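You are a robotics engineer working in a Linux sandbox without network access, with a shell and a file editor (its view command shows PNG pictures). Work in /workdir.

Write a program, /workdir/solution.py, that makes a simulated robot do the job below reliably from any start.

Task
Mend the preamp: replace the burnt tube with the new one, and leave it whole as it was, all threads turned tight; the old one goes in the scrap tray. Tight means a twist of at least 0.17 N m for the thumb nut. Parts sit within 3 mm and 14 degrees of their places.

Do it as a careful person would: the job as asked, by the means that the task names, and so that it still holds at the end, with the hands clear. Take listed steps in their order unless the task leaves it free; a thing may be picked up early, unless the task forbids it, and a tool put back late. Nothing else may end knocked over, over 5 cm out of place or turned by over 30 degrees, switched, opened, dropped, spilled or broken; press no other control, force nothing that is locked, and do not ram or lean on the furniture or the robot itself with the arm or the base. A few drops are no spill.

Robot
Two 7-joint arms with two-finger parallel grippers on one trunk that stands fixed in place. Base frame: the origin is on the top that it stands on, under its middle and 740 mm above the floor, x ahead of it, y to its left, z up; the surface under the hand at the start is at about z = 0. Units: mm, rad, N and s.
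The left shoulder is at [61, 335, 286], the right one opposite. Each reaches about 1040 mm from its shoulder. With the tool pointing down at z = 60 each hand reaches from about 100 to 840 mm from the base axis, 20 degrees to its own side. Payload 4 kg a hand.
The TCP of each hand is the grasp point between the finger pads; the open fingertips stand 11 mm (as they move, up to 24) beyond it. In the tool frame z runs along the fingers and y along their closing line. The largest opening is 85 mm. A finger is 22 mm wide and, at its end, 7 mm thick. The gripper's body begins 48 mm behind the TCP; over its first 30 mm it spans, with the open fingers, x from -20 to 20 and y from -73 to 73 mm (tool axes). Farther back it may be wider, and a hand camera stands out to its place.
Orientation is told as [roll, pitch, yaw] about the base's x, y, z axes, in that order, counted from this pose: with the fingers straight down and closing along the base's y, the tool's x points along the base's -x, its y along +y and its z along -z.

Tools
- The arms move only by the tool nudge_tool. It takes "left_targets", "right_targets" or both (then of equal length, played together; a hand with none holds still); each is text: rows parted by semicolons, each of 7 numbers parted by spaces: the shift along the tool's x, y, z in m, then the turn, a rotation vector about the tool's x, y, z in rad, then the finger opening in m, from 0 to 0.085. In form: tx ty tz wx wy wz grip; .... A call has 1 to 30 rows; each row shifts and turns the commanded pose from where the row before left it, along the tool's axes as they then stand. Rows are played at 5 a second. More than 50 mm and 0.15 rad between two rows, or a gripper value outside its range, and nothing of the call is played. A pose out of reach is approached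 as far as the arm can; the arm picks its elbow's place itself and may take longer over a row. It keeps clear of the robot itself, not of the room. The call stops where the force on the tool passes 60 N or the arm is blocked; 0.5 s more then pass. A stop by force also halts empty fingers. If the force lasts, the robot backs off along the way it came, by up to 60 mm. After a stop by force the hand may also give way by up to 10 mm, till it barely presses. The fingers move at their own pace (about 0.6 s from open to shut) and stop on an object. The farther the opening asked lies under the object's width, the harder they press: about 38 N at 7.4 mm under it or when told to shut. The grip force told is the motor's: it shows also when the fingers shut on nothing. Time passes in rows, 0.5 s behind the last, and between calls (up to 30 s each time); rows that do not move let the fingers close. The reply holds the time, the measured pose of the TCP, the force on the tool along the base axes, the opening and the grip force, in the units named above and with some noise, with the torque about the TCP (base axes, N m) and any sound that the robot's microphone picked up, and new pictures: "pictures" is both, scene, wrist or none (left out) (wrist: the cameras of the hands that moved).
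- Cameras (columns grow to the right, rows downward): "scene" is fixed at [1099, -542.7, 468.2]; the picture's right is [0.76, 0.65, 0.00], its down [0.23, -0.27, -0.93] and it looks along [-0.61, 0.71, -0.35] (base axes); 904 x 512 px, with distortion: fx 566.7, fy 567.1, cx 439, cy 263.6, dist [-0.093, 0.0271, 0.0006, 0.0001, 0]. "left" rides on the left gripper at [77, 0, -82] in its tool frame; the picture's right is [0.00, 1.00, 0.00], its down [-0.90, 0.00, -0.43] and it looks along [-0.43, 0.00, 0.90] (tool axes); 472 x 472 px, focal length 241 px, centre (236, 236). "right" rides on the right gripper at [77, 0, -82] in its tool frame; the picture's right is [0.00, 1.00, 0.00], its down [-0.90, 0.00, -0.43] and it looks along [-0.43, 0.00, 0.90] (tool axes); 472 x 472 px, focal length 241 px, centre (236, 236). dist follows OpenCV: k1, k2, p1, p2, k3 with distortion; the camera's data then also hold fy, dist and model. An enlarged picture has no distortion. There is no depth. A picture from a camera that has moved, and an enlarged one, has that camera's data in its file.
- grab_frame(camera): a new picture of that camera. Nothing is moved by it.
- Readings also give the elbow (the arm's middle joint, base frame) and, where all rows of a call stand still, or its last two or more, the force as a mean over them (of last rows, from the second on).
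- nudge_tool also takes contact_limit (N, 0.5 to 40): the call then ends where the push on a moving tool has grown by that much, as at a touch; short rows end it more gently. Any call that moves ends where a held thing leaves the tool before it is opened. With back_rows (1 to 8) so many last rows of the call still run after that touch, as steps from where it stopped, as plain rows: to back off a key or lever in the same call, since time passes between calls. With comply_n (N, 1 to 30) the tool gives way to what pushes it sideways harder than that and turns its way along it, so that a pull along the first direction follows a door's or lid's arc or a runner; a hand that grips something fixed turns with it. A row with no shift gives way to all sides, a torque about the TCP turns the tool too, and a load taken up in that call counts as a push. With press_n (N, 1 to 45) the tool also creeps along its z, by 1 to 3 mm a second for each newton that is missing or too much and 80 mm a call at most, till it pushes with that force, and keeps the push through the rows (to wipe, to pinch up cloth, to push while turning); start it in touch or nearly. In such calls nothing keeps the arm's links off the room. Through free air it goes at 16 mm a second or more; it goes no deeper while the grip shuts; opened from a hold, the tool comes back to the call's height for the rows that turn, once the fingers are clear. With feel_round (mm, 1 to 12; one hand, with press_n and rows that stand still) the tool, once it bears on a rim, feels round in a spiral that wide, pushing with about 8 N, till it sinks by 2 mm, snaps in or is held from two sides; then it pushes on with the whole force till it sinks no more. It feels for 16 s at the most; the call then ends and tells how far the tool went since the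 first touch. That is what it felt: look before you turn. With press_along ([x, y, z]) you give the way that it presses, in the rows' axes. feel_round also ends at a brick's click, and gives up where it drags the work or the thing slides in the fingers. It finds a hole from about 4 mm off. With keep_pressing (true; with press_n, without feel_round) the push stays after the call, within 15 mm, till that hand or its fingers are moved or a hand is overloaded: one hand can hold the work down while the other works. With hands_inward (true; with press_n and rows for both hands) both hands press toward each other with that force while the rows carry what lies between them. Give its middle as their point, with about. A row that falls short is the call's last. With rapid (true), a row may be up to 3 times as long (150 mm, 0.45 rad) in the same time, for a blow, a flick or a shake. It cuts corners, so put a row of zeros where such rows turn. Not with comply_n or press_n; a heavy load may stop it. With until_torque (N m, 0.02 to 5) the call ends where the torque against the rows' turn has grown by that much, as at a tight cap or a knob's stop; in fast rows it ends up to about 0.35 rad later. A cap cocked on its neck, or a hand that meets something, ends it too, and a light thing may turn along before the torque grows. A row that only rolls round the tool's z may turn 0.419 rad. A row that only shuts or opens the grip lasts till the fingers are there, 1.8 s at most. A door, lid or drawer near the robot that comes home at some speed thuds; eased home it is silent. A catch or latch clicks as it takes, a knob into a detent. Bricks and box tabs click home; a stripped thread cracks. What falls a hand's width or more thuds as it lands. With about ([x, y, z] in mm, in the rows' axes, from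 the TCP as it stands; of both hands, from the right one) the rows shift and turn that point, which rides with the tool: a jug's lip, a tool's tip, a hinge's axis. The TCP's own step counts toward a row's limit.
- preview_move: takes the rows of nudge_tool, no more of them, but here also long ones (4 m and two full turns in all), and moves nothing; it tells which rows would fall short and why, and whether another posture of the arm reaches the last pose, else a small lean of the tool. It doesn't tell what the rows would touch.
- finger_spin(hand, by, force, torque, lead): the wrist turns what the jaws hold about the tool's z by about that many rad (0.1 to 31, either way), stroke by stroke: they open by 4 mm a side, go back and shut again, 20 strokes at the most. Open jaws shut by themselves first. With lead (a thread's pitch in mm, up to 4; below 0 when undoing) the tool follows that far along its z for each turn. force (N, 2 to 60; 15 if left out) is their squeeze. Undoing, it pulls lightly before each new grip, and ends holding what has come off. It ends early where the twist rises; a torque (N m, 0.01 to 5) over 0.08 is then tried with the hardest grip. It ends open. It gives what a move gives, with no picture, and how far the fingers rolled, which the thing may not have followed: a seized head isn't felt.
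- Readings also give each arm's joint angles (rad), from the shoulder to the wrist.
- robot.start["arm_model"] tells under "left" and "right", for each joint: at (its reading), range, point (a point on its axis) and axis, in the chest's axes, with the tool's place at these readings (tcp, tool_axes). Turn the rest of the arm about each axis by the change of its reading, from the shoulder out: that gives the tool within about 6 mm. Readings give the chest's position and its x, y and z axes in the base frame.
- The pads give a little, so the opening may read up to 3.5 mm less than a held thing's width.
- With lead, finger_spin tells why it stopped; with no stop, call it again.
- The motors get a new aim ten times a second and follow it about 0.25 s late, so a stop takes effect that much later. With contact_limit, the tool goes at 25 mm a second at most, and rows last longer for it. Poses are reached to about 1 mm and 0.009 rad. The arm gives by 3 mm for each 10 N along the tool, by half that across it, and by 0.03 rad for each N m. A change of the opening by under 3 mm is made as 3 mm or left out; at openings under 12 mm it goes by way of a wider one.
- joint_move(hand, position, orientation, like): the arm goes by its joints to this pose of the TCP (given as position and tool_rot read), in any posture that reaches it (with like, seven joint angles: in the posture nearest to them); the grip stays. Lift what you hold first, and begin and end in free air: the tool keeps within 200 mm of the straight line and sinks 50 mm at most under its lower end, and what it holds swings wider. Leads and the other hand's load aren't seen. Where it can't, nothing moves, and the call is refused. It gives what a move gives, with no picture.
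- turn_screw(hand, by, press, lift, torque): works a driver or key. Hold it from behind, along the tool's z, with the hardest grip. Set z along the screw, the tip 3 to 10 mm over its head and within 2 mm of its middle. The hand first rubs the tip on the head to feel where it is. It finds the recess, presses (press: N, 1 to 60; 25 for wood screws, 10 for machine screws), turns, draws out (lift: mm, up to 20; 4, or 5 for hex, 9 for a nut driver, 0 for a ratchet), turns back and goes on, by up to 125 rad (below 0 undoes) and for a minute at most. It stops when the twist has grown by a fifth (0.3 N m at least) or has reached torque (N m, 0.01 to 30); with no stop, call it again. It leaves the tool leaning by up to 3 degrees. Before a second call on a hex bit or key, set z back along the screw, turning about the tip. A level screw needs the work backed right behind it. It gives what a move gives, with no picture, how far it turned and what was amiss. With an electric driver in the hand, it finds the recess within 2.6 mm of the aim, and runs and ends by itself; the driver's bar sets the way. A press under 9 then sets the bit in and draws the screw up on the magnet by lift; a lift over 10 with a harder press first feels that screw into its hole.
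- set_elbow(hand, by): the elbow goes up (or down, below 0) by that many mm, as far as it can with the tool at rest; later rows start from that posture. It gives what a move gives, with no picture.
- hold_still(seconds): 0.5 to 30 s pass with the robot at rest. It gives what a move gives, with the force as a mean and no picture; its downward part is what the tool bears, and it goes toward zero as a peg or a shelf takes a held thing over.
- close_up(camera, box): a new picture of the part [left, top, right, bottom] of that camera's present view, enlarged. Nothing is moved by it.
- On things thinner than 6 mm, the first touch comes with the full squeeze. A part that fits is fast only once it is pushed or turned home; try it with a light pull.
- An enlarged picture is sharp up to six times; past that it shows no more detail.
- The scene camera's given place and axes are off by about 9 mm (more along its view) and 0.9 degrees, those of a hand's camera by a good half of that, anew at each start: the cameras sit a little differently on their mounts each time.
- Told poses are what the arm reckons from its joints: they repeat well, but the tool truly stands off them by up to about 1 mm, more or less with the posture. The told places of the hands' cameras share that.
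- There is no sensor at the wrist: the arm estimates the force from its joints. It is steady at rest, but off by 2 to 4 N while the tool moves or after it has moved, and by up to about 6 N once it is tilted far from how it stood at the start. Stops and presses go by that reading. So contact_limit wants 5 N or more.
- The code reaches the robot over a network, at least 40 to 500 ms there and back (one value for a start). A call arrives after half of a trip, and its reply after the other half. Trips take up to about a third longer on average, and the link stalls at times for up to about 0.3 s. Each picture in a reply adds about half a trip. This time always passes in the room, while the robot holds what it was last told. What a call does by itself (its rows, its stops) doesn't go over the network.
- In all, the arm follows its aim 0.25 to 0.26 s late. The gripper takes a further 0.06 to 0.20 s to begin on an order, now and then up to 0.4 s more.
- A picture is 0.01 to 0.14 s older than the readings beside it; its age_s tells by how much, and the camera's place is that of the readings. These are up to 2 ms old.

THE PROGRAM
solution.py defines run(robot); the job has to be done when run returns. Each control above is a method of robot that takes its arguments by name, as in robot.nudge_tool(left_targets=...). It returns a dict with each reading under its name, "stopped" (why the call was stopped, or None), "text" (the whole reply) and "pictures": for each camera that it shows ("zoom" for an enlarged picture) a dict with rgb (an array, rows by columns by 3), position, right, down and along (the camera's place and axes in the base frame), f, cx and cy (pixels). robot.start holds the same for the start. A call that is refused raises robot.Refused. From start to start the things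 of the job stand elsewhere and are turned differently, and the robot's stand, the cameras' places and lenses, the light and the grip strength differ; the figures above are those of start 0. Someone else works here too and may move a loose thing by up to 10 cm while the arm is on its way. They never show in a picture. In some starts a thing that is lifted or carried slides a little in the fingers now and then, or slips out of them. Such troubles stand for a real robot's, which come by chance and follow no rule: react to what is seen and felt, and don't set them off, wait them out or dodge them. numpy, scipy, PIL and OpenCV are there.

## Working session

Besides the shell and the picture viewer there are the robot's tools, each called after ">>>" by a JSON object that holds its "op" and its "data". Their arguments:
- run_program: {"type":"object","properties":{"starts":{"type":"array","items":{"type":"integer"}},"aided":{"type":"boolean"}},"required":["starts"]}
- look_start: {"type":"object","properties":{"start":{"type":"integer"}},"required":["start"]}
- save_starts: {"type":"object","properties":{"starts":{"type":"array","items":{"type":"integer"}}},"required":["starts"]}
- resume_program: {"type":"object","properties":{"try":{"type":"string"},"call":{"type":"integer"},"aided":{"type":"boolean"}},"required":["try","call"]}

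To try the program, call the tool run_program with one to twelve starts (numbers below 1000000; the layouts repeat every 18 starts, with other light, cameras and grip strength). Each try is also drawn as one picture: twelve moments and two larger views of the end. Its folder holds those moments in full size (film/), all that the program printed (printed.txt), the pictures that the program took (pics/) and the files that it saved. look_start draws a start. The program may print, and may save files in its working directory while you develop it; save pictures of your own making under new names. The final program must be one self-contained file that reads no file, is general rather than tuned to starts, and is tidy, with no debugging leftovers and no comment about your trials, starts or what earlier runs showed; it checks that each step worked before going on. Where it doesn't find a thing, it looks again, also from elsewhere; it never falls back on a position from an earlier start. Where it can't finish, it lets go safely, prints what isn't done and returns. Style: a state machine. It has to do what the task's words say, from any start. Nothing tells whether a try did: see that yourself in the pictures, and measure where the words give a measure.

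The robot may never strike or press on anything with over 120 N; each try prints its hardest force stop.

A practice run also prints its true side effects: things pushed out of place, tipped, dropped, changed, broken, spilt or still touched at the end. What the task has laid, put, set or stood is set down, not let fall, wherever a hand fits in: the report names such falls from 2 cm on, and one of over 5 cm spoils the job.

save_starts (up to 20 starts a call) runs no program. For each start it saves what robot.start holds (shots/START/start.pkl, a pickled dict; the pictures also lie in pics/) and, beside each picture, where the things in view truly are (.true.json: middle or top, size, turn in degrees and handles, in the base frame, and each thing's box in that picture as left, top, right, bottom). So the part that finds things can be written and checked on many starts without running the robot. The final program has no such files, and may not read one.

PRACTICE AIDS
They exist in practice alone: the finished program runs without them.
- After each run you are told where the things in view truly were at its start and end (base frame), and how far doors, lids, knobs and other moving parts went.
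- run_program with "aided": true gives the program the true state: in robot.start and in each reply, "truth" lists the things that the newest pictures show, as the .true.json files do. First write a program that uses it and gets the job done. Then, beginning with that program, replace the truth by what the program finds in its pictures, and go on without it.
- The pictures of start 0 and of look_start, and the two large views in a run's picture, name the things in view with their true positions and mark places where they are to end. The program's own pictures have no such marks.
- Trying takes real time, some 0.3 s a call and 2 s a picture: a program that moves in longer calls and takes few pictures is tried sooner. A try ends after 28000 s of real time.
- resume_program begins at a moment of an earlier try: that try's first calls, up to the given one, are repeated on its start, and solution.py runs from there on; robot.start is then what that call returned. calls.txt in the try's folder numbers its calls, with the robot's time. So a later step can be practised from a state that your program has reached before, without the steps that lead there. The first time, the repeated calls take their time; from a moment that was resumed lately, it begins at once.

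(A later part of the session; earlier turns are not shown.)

```bash
cd /workdir/dev; cat things.py; sed -n 300,332p job.py
```

```text
# ---------------------------------------------------------------- the things of the job

BOARD_TOP, DECK, BLOCK_TOP = 9.0, 63.0, 25.0
STUD_SPAN, STUD_TOP, SOCKET_SPAN, SOCKET_TOP = 94.0, 80.0, 25.0, 66.0
FLANGE, CAGE_HEIGHT, NUT_HEIGHT = 3.0, 86.0, 15.0
BASE_RADIUS, BASE_HEIGHT, GLASS_RADIUS, GLASS_HEIGHT = 15.3, 20.0, 14.0, 58.5
TUBE_HEIGHT, SPIGOT = 71.5, 12.0
NUT_GAP, TUBE_GAP, CAGE_GAP = 32.0, 37.0, 68.0
BOARD_COLOUR = vec(154, 106, 87)


def patch(low, high, z, pitch):
    """Level points that fill a rectangle."""
    return np.unique(Box(ORIGIN, (*low, z), (*high, z)).points(pitch), axis=0)


def border(low, high, z, pitch):
    return rectangle(ORIGIN, low, high, z, ANY, pitch).points


def circle(radius, z, count):
    return ring(ORIGIN, radius, z, ANY, count).points


def side_grasp(slant, camera, depth, along):
    """The tool in a round thing's frame, coming from its x side at a slant to the axis.

    The camera stands toward the thing's top (1) or foot (-1). The fingertips end this deep
    beyond the axis, short of the far side, so the thing can be laid down.
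    """
    sine, cosine = math.sin(slant), math.cos(slant)
    return Frame((23.5 * sine + 11 * abs(cosine) - depth, 0, along),
                 axes(camera * vec(-cosine, 0, sine), vec(-sine, 0, -cosine)))


class Thing:
    """Something on the bench: its shape, where it was last seen, and how far the job is with it."""
    size, width, gap, height = 50.0, None, None, 0.0
    floors, grain, turns = [BOARD_TOP], 4.0, np.radians(np.arange(0, 180, 7.5))
    survey_height, least_score, least_share, good_share = 240.0, 0.3, 0.5, 0.76
    spread, reaches = (4, 4, 0, 0, 0, 0.1), (6, 4, 2.5, 1.5, 1, 0.7)
    play, tilts, tries = None, [0.0], 14

    def __init__(self, name, status=None):
        self.name, self.status, self.frame = name, status, None

    def middle(self, frame):
        box = self.boxes(frame)[0]
        return frame.out((box.low + box.high) / 2)

    def points(self, frame, pitch=25.0):
        return np.vstack([box.points(pitch) for box in self.boxes(frame)])

    def variants(self, frame):
        """Frames that a rough search may confuse with this one."""
        return [frame]

    def resting(self, spot, floor):
        """Its frame when it rests at a level frame that the search has found; floor tells the heights there."""
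        return spot.lifted(floor(spot.p) + self.height)


class Preamp(Thing):
    """Its frame lies at table height midway between the studs, with x toward the knobs."""
    size = 170.0
    turns = np.radians(np.arange(0, 360, 6.0))

    def boxes(self, frame):
        return [Box(frame, (-119.8, -124.6, BOARD_TOP), (49.8, 124.6, DECK)),
                Box(frame, (-116, -112, DECK), (-62, 112, 114)),
                Box(frame, (50, -112, 22), (65, -58, 50))]

    def edges(self, view, frame):
        chassis, *fittings = self.boxes(frame)
        return silhouette(view, chassis, BRIGHT, 7.0).behind(view, fittings)

    def pattern(self, z):
        return [(border((-45, -116), (42, 116), z + DECK, 25.0), "cream white wood"),
                (np.vstack([patch((-102, y), (-78, y + 44), z + 110, 22.0) for y in (-95, 48)]), "grey black"),
                (border((-145, -150), (80, 150), z + 30, 25.0), "brown red")]

    def stud(self, side):
        return self.frame.moved((0, side * STUD_SPAN, STUD_TOP))

    def socket(self, side):
        return self.frame.moved((0, side * SOCKET_SPAN, SOCKET_TOP))


class Cage(Thing):
    """Its frame lies in the middle of its foot, with y along the flanges."""
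    size, width, grain, floors = 120.0, 50.0, 6.0, [BOARD_TOP, DECK]
    play, tilts = (3, 0.3, 3, 0.005, 0.04, 0.01), [-0.1, 0.0, 0.1]

    def boxes(self, frame):
        return [Box(frame, (-25, -55, 0), (25, 55, CAGE_HEIGHT)), Box(frame, (-14, -108, 0), (14, 108, FLANGE))]

    def edges(self, view, frame):
        body, flanges = self.boxes(frame)
        return Edges.joined(silhouette(view, body, DARK, 8.0).behind(view, [flanges]),
                            silhouette(view, flanges, DARK, 4.0).behind(view, [body]))

    def pattern(self, z):
        return [(patch((-21, -51), (21, 51), z + CAGE_HEIGHT, 10.0), "black grey"),
                (np.vstack([patch((-10, y), (10, y + 30), z + FLANGE, 10.0) for y in (-104, 74)]), "black grey"),
                (border((-22, -116), (22, 116), z, 10.0), "not black grey")]


class Nut(Thing):
    """Its frame lies in the middle of its top face; the other face has a collar."""
    size, width, gap, height = 24.0, 24.6, NUT_GAP + 3, NUT_HEIGHT
    floors, grain, turns, survey_height = [BOARD_TOP, DECK], 3.0, [0.0], 190.0
    least_score, good_share, reaches = 0.38, 0.9, (3.5, 2.5, 1.5, 1, 0.6, 0.4)
    spread, play = (4, 4, 4, 0.15, 0.15, 0), (2, 0.3, 1, 0, 0.05, 0)

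    def __init__(self, name, status, side):
        super().__init__(name, status)
        self.side = side

    @property
    def astray(self):
        return self.status in ("lost", "loose")

    @property
    def tries(self):
        return 200 if self.astray else 14

    @property
    def least_share(self):
        return 0.65 if self.astray else 0.5

    def boxes(self, frame):
        return [Box(frame, (-12.5, -12.5, -NUT_HEIGHT), (12.5, 12.5, 0))]

    def edges(self, view, frame):
        eye = unit(frame.into(view.eye) + 6 * UP)[2]
        top = Edges.joined(ring(frame, 12.05, 0.0, ANY), ring(frame, 3.33, 0.0, DARK, 32))
        if not self.astray and frame.R[2, 2] > 0.9:
            return top
        foot = Edges.joined(ring(frame, 12.05, -12.0, ANY), ring(frame, 8.4, -NUT_HEIGHT, ANY),
                            ring(frame, 4.1, -NUT_HEIGHT, ANY, 24))
        rims = [rim(view, frame, 12.4, -0.3, 1, ANY), rim(view, frame, 12.4, -11.7, -1, ANY),
                rim(view, frame, 8.4, -NUT_HEIGHT, -1, ANY)]
        for part, seen in zip([top, foot] + rims, (eye > 0.2, eye < -0.2, eye <= 0.2, eye >= -0.2, abs(eye) < 0.2)):
            part.seen &= seen
        return Edges.joined(top, foot, *rims, flanks(view, frame, 12.45, -11.5, -0.5, ANY, 6))

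    @staticmethod
    def tipped(foot, tilt, yaw):
        """Its frame when it rests on a place with its axis tilted from upright toward a bearing."""
        R = yawed(yaw + math.pi) @ turn((0, -tilt, 0))
        return Frame(foot + (12.5 * math.sin(tilt) + 7.5 * abs(math.cos(tilt))) * UP + 7.5 * R[:, 2], R)

    def variants(self, frame):
        foot = frame.lifted(-NUT_HEIGHT)
        poses = [(0, 0), (math.pi, 0), *itertools.product([math.pi / 2], np.radians(np.arange(0, 360, 30)))]
        leaning = itertools.product((0.6, 2.5), np.radians(np.arange(0, 360, 45)))
        return ([self.tipped(spot.p, *pose) for pose in poses for spot in near_by(foot, 4.0) + near_by(foot, 7.0, 0.5)[1:]]
                + [self.tipped(foot.p, *pose) for pose in leaning])

    def grasps(self, slants):
        """Side grasps, with their drawbacks, whose fingertips keep short of the farther face."""
        for slant, camera in itertools.product(slants, (1, -1)):
            clear = 23.5 * abs(math.cos(slant)) + 11 * math.sin(slant) + 1
            along = clear - NUT_HEIGHT if slant < 1.6 else -clear
            yield 0.5 * slants.index(slant), side_grasp(slant, camera, 11.4, along)

    def pattern(self, z):
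        return [(circle(11.0, z + NUT_HEIGHT, 16), "brass"), (circle(11.0, z, 16), "brass"),
                (circle(18.0, z + NUT_HEIGHT / 2, 16), "not brass"), (circle(24.0, z + NUT_HEIGHT / 2, 16), "not brass")]


class Stud(Thing):
    """Its frame lies in the middle of its tip."""
    size = 14.0

    @staticmethod
    def boxes(frame):
        return [Box(frame, (-3, -3, DECK - STUD_TOP), (3, 3, 0))]

    def edges(self, view, frame):
        return Edges.joined(ring(frame, 2.1, 0.0, BRIGHT, 24), flanks(view, frame, 3.0, -12.0, -3.0, BRIGHT))


class Tube(Thing):
    """Its frame lies under its base, with z toward the dome and x toward the key once that is seen."""
    size, width, gap = 55.0, 28.0, TUBE_GAP
    floors, turns = [BOARD_TOP, DECK], np.radians(np.arange(0, 360, 10.0))
    least_score, least_share = 0.22, 0.53
    spread, play, tilts = (1.5, 4, 4, 0.2, 0.06, 0), (3, 0.3, 3, 0.01, 0.1, 0.01), np.linspace(-0.3, 0.3, 7)
    reaches, glass, cap = (6, 4, 2.5, 1.5, 1.3), COOL, DARK
    # Circles round the axis: radius, height, contrast toward the dome, and the steepness of sight that shows them.
    bands = [(BASE_RADIUS, BASE_HEIGHT, BRIGHT, -1, 0.45), (BASE_RADIUS, 18.3, DARK, 0.45, 1),
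             (11.8, 19.0, BRIGHT, 0.75, 1), (12.3, 27.0, BRIGHT, -1, 1), (13.8, 53.5, DARK, -1, 1)]

    def boxes(self, frame):
        return [Box(frame, (-14.5, -14.5, 0), (14.5, 14.5, TUBE_HEIGHT)), Box(frame, (-6, -6, -SPIGOT), (6, 6, 0))]

    def edges(self, view, frame):
        eye = unit(frame.into(view.eye) - BASE_HEIGHT * UP)
        base, glass, cap = (COOL, self.glass, self.cap) if abs(frame.R[2, 2]) < 0.5 else (DARK, ANY, ANY)
        parts = [flanks(view, frame, BASE_RADIUS, 0.0, BASE_HEIGHT, base),
                 rim(view, frame, BASE_RADIUS, 0.0, -1, DARK, 32),
                 flanks(view, frame, GLASS_RADIUS, BASE_HEIGHT + 3, GLASS_HEIGHT, glass, 10),
                 dome(view, frame, GLASS_RADIUS, GLASS_HEIGHT, cap)]
        for radius, height, contrast, flattest, steepest in self.bands:
            arc = ring(frame, radius, height, contrast, 32)
            arc.seen &= (arc.inward @ frame.R @ unit(at_height(eye, 0)) < -0.4) & (flattest < eye[2] <= steepest)
            arc.inward = frame.R[:, 2] + (eye[2] > 0.45) * arc.inward
            parts.append(arc)
        return Edges.joined(*parts)

    def pattern(self, z):
        return [(patch((-27, -11), (-12, 11), z + 14, 5.0), "black"),
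                (patch((-5, -7), (34, 7), z + 14, 5.0), "grey black"),
                (border((-44, -20), (46, 20), z + 14, 6.0), "not grey black")]

    def variants(self, frame):
        flipped = frame.moved((0, 0, TUBE_HEIGHT - SPIGOT), (math.pi, 0, 0))
        shifts = [(0, 0), (0, -7), (0, 7), (4, 0), (-4, 0), (0, -14), (0, 14)]
        return [start.moved((0, across, along)) for start in (frame, flipped) for across, along in shifts]

    def resting(self, spot, floor):
        base, dome = (spot(x, 0, max(floor(spot.p), min(floor(spot(x, 0, 0)), BOARD_TOP)) + BASE_RADIUS) for x in (-28, 28))
        return Frame((base + dome) / 2, axes(UP, dome - base)).moved((0, 0, (SPIGOT - TUBE_HEIGHT) / 2))

    def keyed(self, view, frame):
        """The frame turned to the white stripe on the base, if the picture shows that."""
        angles = np.arange(0, 2 * math.pi, 2 * math.pi / 180)
        rings = np.array([frame.out(circle(BASE_RADIUS + 0.4, z, len(angles))) for z in (6, 9, 12, 15)])
        pale = np.median(view.colours(rings).min(axis=-1), axis=0)
        pale = (np.roll(pale, 1) + pale + np.roll(pale, -1)) / 3
        ridge = pale - np.maximum(np.roll(pale, 6), np.roll(pale, -6))
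        facing = np.cos(angles - bearing(frame.into(view.eye))) > 0.5
        best = int(np.argmax(ridge * (facing & view.shows(rings).all(axis=0))))
        if ridge[best] < 45 or not facing[best]:
            return None
        steps = np.arange(-5, 6)
        weights = np.clip(pale[(best + steps) % len(angles)] - (pale[best] - ridge[best] / 2), 0, None)
        return frame.moved((0, 0, 0), (0, 0, angles[1] * (best + steps @ weights / weights.sum())))

    def grasps(self, slants):
        """Side grasps with their drawbacks; the pads bear best on the middle of the glass."""
        for slant, camera, along in itertools.product(slants, (1, -1), (40, 46, 34, 52, 27, 20, 14, 8)):
            grasp = side_grasp(slant, camera, 12.5, along)
            grasp.p[2] += grasp.p[0] / math.tan(slant)
            yield 0.1 * abs(along - 41) + 0.5 * slants.index(slant), grasp


class BurntTube(Tube):
    """Its glass is sooty and its mirror has turned white."""
    glass, cap, least_score, good_share = DARK, ANY, 0.35, 0.62
    play, tilts = (3, 0.3, 3, 0.01, 0.02, 0.01), [0.0]
    bands = [(BASE_RADIUS, 18.3, DARK, 0.45, 1), (GLASS_RADIUS, 56.0, BRIGHT, -1, 1)]

    def pattern(self, z):
        return [(patch((-27, -11), (-12, 11), z + 14, 5.0), "black grey"),
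                (patch((-5, -9), (20, 9), z + 14, 5.0), "not white cream wood red"),
                (patch((30, -7), (36, 7), z + 14, 5.0), "white cream"),
                (border((-44, -20), (46, 20), z + 14, 6.0), "not grey black")]


class Block(Thing):
    """The wooden holder on the board; its frame lies at the mouth of its hole."""
    size, least_score = 40.0, 0.55
    turns = np.radians(np.arange(0, 90, 7.5))

    def boxes(self, frame):
        return [Box(frame, (-25, -25, BOARD_TOP - BLOCK_TOP), (25, 25, 0))]

    def edges(self, view, frame):
        return Edges.joined(rectangle(frame, (-25, -25), (25, 25), 0.0, BRIGHT, 5.0), ring(frame, 11.0, 0.0, DARK, 24))

    def pattern(self, z):
        return [(border((-22, -22), (22, 22), BLOCK_TOP, 5.0), "wood cream white brass"),
                (circle(5.0, BLOCK_TOP, 6), "brown black grey"),
                (border((-30, -30), (30, 30), BLOCK_TOP, 6.0), "brown")]

    def resting(self, spot, floor):
        return spot.lifted(BLOCK_TOP)


class Tray(Thing):
    """Its frame lies in the middle of its floor, with x along its length."""
    size, height, grain, least_score, reaches = 85.0, 4.0, 5.0, 0.35, (6, 4, 2.5, 2)

    def boxes(self, frame):
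        return [Box(frame, (-65, -50, -4), (65, 50, 0)),
                Box(frame, (-65, -50, 0), (-60, 50, 20)), Box(frame, (60, -50, 0), (65, 50, 20)),
                Box(frame, (-65, -50, 0), (65, -45, 20)), Box(frame, (-65, 45, 0), (65, 50, 20))]

    def edges(self, view, frame):
        return rectangle(frame, (-64.5, -49.2), (64.5, 49.2), 20.0, RED, 7.0, 10.0)

    def pattern(self, z):
        return [(border((-x, 15 - x), (x, x - 15), z + 22, 10.0), names)
                for x, names in ((55, "red"), (62, "red"), (67, "not red"), (74, "not red"))]


def lying(x, y, z, yaw):
    """The frame of a tube that lies with its middle here and its dome toward this bearing."""
    return Frame(vec(x, y, z), axes(UP, heading(yaw))).moved((0, 0, (SPIGOT - TUBE_HEIGHT) / 2))
    def strokes(self, arm, nut, height, way, count):
        """Turns a nut off (way 1) or on (-1) by short strokes that keep clear of the cage; ends gripping it."""
        for first in range(0, count, 3):
            rows = []
            for _ in range(min(3, count - first)):
                rows += arm.rest(1, NUT_GAP) + arm.roll(self.nut_pose(nut, height, -way * SWING))
                rows += arm.rest(1) + arm.rest(1, 0.0)
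                height = max(height + way * STROKE_RISE, SEATED)
                rows += arm.roll(self.nut_pose(nut, height, way * SWING)) + arm.rest(1)
            if arm.play(rows) or abs(arm.opening - nut.width) > 2:
                arm.set_grip(NUT_GAP)
                self.rise(arm, 25)
                raise Trouble(f"the {nut.name} could not be turned")
        return height

    def check_nut(self, arm, nut, height):
        """Lets go of a nut on its stud and measures its height."""
        arm.set_grip(NUT_GAP)
        arm.play(arm.roll(self.nut_pose(nut, height)) + arm.rest(2))
        return self.see_nut_on_stud(arm, nut, height, 1.5)

    def unscrew_nut(self, nut):
        arm, height = self.reach_nut(nut, nut.frame.p[2], 0.3 if nut.status == "tight" else 1.5)
        nut.status = "threaded"
        for _ in range(14):
            count = int(np.clip(math.ceil((SEATED + 5.8 - height) / STROKE_RISE), 3, 12))
            height = self.check_nut(arm, nut, self.strokes(arm, nut, height, 1, count))
            if height > SEATED + 4.5:
                pose = self.nut_pose(nut, height + NUT_HOLD - NUT_GRIP)
                arm.settle(pose, 0.6)
                arm.seize(nut)
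                low = arm.tool.p[2]
                arm.play(arm.line(arm.aim.lifted(3.5)) + arm.rest(2))
```

```bash
cd /workdir/dev; cat arm.py geometry.py
```

```text
# ---------------------------------------------------------------- the arms

class Trouble(Exception):
    """A step did not work out; the state machine picks up from where things now are."""


Posture = collections.namedtuple("Posture", "stretch bend roll lean forearm")


class Rig:
    """The robot, its newest readings and what it has heard."""

    def __init__(self, robot):
        self.robot, self.readings, self.sounds = robot, dict(robot.start), []
        self.arms = [Arm(self, "right", -1.0), Arm(self, "left", 1.0)]

    def call(self, name, **arguments):
        try:
            reply = getattr(self.robot, name)(**arguments)
        except self.robot.Refused as refusal:
            for arm in self.arms:
                arm.aim = arm.tool
            raise Trouble(f"{name} was refused: {refusal}") from refusal
        self.readings.update(reply)
        self.sounds += re.findall("pop|snap", str(reply.get("heard", "")))
        return reply

    def listen(self):
        """The pops and snaps of tubes leaving and taking their sockets since it was last asked."""
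        sounds, self.sounds = self.sounds, []
        return sounds


class Arm:
    UPPER, FORE, HAND = 421.0, 314.5, 310.0

    def __init__(self, rig, side, sign):
        self.rig, self.side, self.sign = rig, side, sign
        self.shoulder = vec(61.0, 335.0 * sign, 286.0)
        self.home = Frame((520.0, 490.0 * sign, 350.0), hand_down(0.0))
        self.lens = rig.readings["pictures"][side]
        self.mount, self.gain = np.zeros(6), np.ones(3)
        self.aim, self.grip = self.tool, min(85.0, self.opening)
        self.load = self.hold = self.target = None

    def read(self, name):
        return self.rig.readings[self.side + "_" + name]

    @property
    def tool(self):
        return Frame(self.read("position"), Rotation.from_euler("xyz", self.read("tool_rot")).as_matrix() @ DOWN)

    @property
    def opening(self):
        return self.read("opening")

    def carrying(self, place):
        """The tool's pose that has the load at this place."""
        return place @ self.hold.inverse()

    # Reach

    def posture(self, pose):
        """How the arm stands at this pose with its elbow up."""
        span = pose(0, 0, -self.HAND) - self.shoulder
        stretch = np.linalg.norm(span)
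        cosine = (self.FORE ** 2 + stretch ** 2 - self.UPPER ** 2) / (2 * self.FORE * stretch)
        fore = turn(unit(np.cross(UP, span)) * math.acos(np.clip(cosine, -1, 1))) @ unit(span)
        hinge = np.cross(fore, pose.R[:, 2])
        roll = self.sign * math.atan2(-hinge @ pose.R[:, 0], -hinge @ pose.R[:, 1])
        lean = (span - self.FORE * fore) @ heading(bearing(span)) / self.UPPER
        return Posture(stretch, math.acos(np.clip(fore @ pose.R[:, 2], -1, 1)), roll, lean, fore)

    def ease(self, *poses, passing=False):
        """How far the hardest of these poses lies within reach, roughly in mm.

        A pose to work at also keeps off the wrist's stop and off an upright upper arm.
        """
        margins = []
        for stretch, bend, roll, lean, _ in map(self.posture, poses):
            margins += [722 - stretch, stretch - 280, 200 * (1.97 - bend), 200 * (bend - 0.25)]
            margins += [] if passing else [200 * (2.95 - abs(roll)), 200 * (lean - 0.1)]
        return min(margins)

    def raised(self, pose, height):
        """The pose lifted toward this height as far as the arm reaches, drawn in a little if need be."""
        for lift in np.arange(height - pose.p[2], 0, -10.0):
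            lifted = pose.lifted(lift)
            inward = 1.2 * max(self.posture(lifted).stretch - 720, 0)
            lifted.p -= inward * heading(bearing(pose.p - self.shoulder))
            if inward < 6 + 0.25 * lift and self.ease(lifted, passing=True) > 0:
                return lifted
        return pose

    def vantage(self, point, distance, roll=0.0):
        """A pose that points at a place from above, leaning no more than the reach asks."""
        away = bearing(point - self.shoulder)
        for lean in np.arange(0, 1.0, 0.15):
            R = turn(lean * np.cross(heading(away), UP)) @ hand_down(away + roll)
            pose = Frame(point - distance * R[:, 2], R)
            if self.ease(pose) > 10:
                break
        return pose

    def room(self, pose, opening, boxes, extra=None):
        """The least gap between these boxes and the hand, the forearm and extra points of the tool."""
        points = hand_points(round(opening))
        if extra is not None:
            points = np.vstack([points, extra])
        slack = 0.04 * np.linalg.norm(points - vec(0, 0, 20), axis=1)
        forearm = pose(0, 0, -self.HAND) - np.outer([0, 80, 160, 240], self.posture(pose).forearm)
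        points, slack = np.vstack([pose.out(points), forearm]), np.append(slack, [70] * 4)
        return min((box.distance(points) - slack).min() for box in boxes)

    # Rows

    def path(self, start, goal, step=35.0, arc=0.14):
        """Poses along a straight line, rolling the way round that spares the wrist's stop."""
        relative = start.R.T @ goal.R
        swing = np.cross(UP, relative[:, 2])
        swing *= math.acos(np.clip(relative[2, 2], -1, 1)) / max(np.linalg.norm(swing), 1e-9)
        twist = rotvec(turn(-swing) @ relative)[2]

        def between(share):
            return Frame(start.p + share * (goal.p - start.p), start.R @ turn(share * swing) @ yawed(share * twist))

        at_start = np.linalg.norm(rotvec(start.R.T @ self.tool.R)) < 0.3
        roll = self.read("joint angles")[6] if at_start else 0.0
        for share in np.linspace(0, 1, 9):
            roll += wrap(self.posture(between(share)).roll - roll)
        if abs(roll) > math.pi + 0.1:
            twist -= self.sign * math.copysign(2 * math.pi, roll)
        count = math.ceil(max(np.linalg.norm(goal.p - start.p) / step,
                              math.hypot(np.linalg.norm(swing), twist) / arc, 1))
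        return [between(k / count) for k in range(1, count + 1)]

    def row(self, pose):
        """One row toward a pose, rounded as the robot rounds it; the aim follows."""
        shift, spin = np.round(self.aim.into(pose.p), 1), np.round(rotvec(self.aim.R.T @ pose.R), 3)
        self.aim = self.aim.moved(shift, spin)
        return "%.4f %.4f %.4f %.3f %.3f %.3f %.4f" % (*(shift / 1000), *spin, self.grip / 1000)

    def line(self, goal, step=35.0, arc=0.14):
        return [self.row(pose) for pose in self.path(self.aim, goal, step, arc)]

    def roll(self, goal):
        """Quick rows round the tool's axis, which the robot allows only once that axis is lined up."""
        off = np.linalg.norm(self.aim.p - goal.p) + 200 * np.linalg.norm(self.aim.R[:, 2] - goal.R[:, 2])
        rows = self.line(Frame(goal.p, axes(self.aim.R[:, 0], goal.R[:, 2]))) if off > 0.7 else []
        return rows + self.line(goal, arc=0.41)

    def rest(self, count=1, grip=None):
        self.grip = self.grip if grip is None else grip
        return [self.row(self.aim) for _ in range(count)]

    def play(self, rows, **options):
        """Plays rows and tells why they were stopped, if they were."""
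        stopped = None
        while rows and not stopped:
            targets = {self.side + "_targets": "; ".join(rows[:30])}
            stopped, rows = self.rig.call("nudge_tool", **targets, **options)["stopped"], rows[30:]
        if stopped:
            self.aim = self.tool
        if self.load and abs(self.opening - self.load.width) > 4.5:
            lost, self.load = self.load, None
            lost.frame, lost.status = self.tool @ self.hold, "lost"
            raise Trouble(f"the {lost.name} has left the fingers")
        return stopped

    # Moves

    def move(self, *poses, step=35.0):
        """Goes through free air and comes to rest; a second go takes out the drift of a long way."""
        for way, drift, slack in ((poses, 1.8, 15.0), (poses[-1:], 4.0, 4.0)):
            stopped = self.play([row for pose in way for row in self.line(pose, step)] + self.rest(1))
            off = self.tool.inverse() @ poses[-1]
            miss = max(np.linalg.norm(off.p), 100 * np.linalg.norm(rotvec(off.R)))
            if not stopped and miss < drift:
                return
            self.aim = self.tool
            if stopped or miss > slack:
                break
        raise Trouble(f"the {self.side} hand did not get to its pose: {stopped or 'it fell short'}")

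    def contorted(self):
        """Whether the shoulder has swung into a posture that would soon meet a stop."""
        swing, lean, twist = self.read("joint angles")[:3]
        return lean < 0 or max(abs(swing), abs(twist)) > 1.75

    def unwind(self):
        """Rises clear of everything and goes home by the joints, into the plain elbow-up posture."""
        self.aim = self.tool
        self.play(self.line(self.raised(self.aim, 400.0)) + self.rest(1))
        self.rig.call("joint_move", hand=self.side, position=self.home.lifted(50).p.tolist(),
                      orientation=[0.0, 0.0, math.pi], like=[-0.33, 0.6, 0.0, 0.9, 0.0, 1.6, 0.33])
        self.aim = self.tool
        self.move(self.home)

    def settle(self, pose, tolerance=0.4):
        """Goes to a pose near by and trims off what the joints' friction leaves."""
        self.move(pose, step=10.0)
        for _ in range(4):
            off = pose.p - self.tool.p
            if np.hypot(*off[:2]) < tolerance:
                break
            self.play(self.line(Frame(self.aim.p + at_height(off, 0), self.aim.R)) + self.rest(1))

    def feel(self, height, limit=7.0, step=1.5):
        """Goes straight up or down by this much, and tells whether something was in the way."""
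        return bool(self.play(self.line(self.aim.lifted(height), step), contact_limit=limit))

        self.play(self.rest(1, opening) + self.rest(1))

    def seize(self, thing, target=None):
        """Shuts the fingers on a thing where it was last seen; with a target it is only to be set down there."""
        before = self.grip
        self.set_grip(max(thing.width - 12, 0))
        if abs(self.opening - thing.width) > 3.5:
            self.set_grip(before)
            raise Trouble(f"the fingers did not shut on the {thing.name}")
        hold = self.tool.inverse() @ thing.frame
        hold.p[1] -= thing.middle(hold)[1]
        self.load, self.hold, self.target = thing, hold, target
        thing.frame, thing.status = None, "held"

    def release(self, opening, status):
        thing, self.load = self.load, None
        thing.frame, thing.status = self.tool @ self.hold, status
        self.set_grip(opening)

    # Pictures

    def view(self, picture):
        return View(picture, self.tool, self.opening, self.mount, self.gain)

    def look(self, point=None, radius=None):
        """A picture from this hand: all of it, or the part within a radius of a place."""
        if point is None:
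            return self.view(self.rig.call("grab_frame", camera=self.side)["pictures"][self.side])
        whole = self.view(self.lens)
        size = min(whole.image.shape[:2])
        half = int(np.clip(radius * whole.scale(point), size / 12 + 1, size / 2))
        left, top = np.clip(whole.project(point) - half, 0, size - 2 * half).astype(int).tolist()
        box = [left, top, left + 2 * half, top + 2 * half]
        return self.view(self.rig.call("close_up", camera=self.side, box=box)["pictures"]["zoom"])
import collections
import functools
import itertools
import math
import re

import cv2
import numpy as np
from scipy.ndimage import map_coordinates
from scipy.spatial.transform import Rotation

UP = np.array([0.0, 0.0, 1.0])
DOWN = np.diag([-1.0, 1.0, -1.0])


def vec(*values):
    return np.array(values, float)


def unit(v):
    return np.asarray(v, float) / np.linalg.norm(v)


def turn(rotvec):
    return Rotation.from_rotvec(rotvec).as_matrix()


def rotvec(matrix):
    return Rotation.from_matrix(matrix).as_rotvec()


def yawed(angle):
    return turn([0.0, 0.0, angle])


def heading(angle):
    return vec(math.cos(angle), math.sin(angle), 0.0)


def bearing(v):
    return math.atan2(v[1], v[0])


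def wrap(angle):
    return (angle + math.pi) % (2 * math.pi) - math.pi


def at_height(p, z):
    return vec(p[0], p[1], z)


def axes(x, z):
    """The frame with this z axis whose x axis is nearest to x."""
    z = unit(z)
    x = unit(x - np.dot(x, z) * z)
    return np.column_stack([x, np.cross(z, x), z])


def hand_down(camera_bearing):
    """The tool pointing down, with its camera standing out toward this bearing."""
    return axes(heading(camera_bearing), -UP)


class Frame:
    """A place and three axes."""

    def __init__(self, p, R):
        self.p, self.R = np.array(p, float), R

    def __call__(self, *point):
        return self.p + self.R @ vec(*point)

    def out(self, points):
        return self.p + np.asarray(points, float) @ self.R.T

    def into(self, points):
        return (np.asarray(points, float) - self.p) @ self.R

    def __matmul__(self, other):
        return Frame(self.out(other.p), self.R @ other.R)

    def inverse(self):
        return Frame(-self.p @ self.R, self.R.T)

    def lifted(self, height):
        return Frame(self.p + height * UP, self.R)

    def moved(self, shift, spin=(0.0, 0.0, 0.0)):
        return Frame(self(*shift), self.R @ turn(spin))

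    @property
    def yaw(self):
        return bearing(self.R[:, 0])


def level(x, y, z, yaw):
    return Frame(vec(x, y, z), yawed(yaw))


ORIGIN = level(0, 0, 0, 0)


def near_by(frame, distance, first_bearing=0.0):
    """The frame, and six more shifted level from it in opposite pairs."""
    shifts = [distance * heading(first_bearing + k * math.pi / 3) for k in (0, 3, 1, 4, 2, 5)]
    return [frame] + [Frame(frame.p + shift, frame.R) for shift in shifts]


class Box:
    def __init__(self, frame, low, high):
        self.frame, self.low, self.high = frame, vec(*low), vec(*high)

    def distance(self, points):
        """Signed distance of points from the box."""
        local = self.frame.into(points)
        gap = np.maximum(self.low - local, local - self.high)
        return np.linalg.norm(np.maximum(gap, 0), axis=-1) + np.minimum(gap.max(axis=-1), 0)

    def points(self, pitch):
        """A lattice of points over the box."""
        spans = [np.linspace(a, b, 2 + int((b - a) / pitch)) for a, b in zip(self.low, self.high)]
        return self.frame.out(np.stack(np.meshgrid(*spans), axis=-1).reshape(-1, 3))

    def hides(self, eye, points, margin=0.0):
        """Which points lie behind the box as seen from the eye."""
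        start = self.frame.into(eye)
        ray = self.frame.into(points) - start + 1e-9
        a, b = (self.low - margin - start) / ray, (self.high + margin - start) / ray
        enter, leave = np.minimum(a, b).max(axis=-1), np.maximum(a, b).min(axis=-1)
        return (enter < leave) & (enter < 1) & (leave > 0)


def finger_length(opening):
    """How far the fingertips stand beyond the TCP."""
    return float(np.interp(opening, [0, 25, 50, 70, 85], [24.0, 23.5, 20.5, 16.0, 11.0]))


def gripper_boxes(tool, opening):
    half, tip = opening / 2, finger_length(opening)
    boxes = [Box(tool, (-38, -45, -300), (38, 45, -75)), Box(tool, (-20, -40, -80), (20, 40, -47))]
    for near, far, width, back, front in ((half, half + 7.5, 11, tip - 38, tip),
                                          (half, half + 13, 8, tip - 38, tip - 9),
                                          (half, half + 22, 14, tip - 55, tip - 30),
                                          (12, 52 + half / 2, 20, -80, tip - 54)):
        boxes += [Box(tool, (-width, near, back), (width, far, front)),
                  Box(tool, (-width, -far, back), (width, -near, front))]
    return boxes


@functools.lru_cache(maxsize=None)
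def hand_points(opening):
    """Points all over the gripper, its camera and its fittings, in the tool's frame."""
    body, palm, *fingers = gripper_boxes(ORIGIN, opening)
    fittings = [Box(ORIGIN, (62, -18, -112), (98, 18, -72)), Box(ORIGIN, (-58, -22, -128), (-38, 22, -78)),
                Box(ORIGIN, (38, -35, -180), (85, 35, -145))]
    return np.vstack([box.points(45.0) for box in [body] + fittings] + [box.points(14.0) for box in fingers[:4]]
                     + [box.points(25.0) for box in fingers[4:] + [palm]])
```

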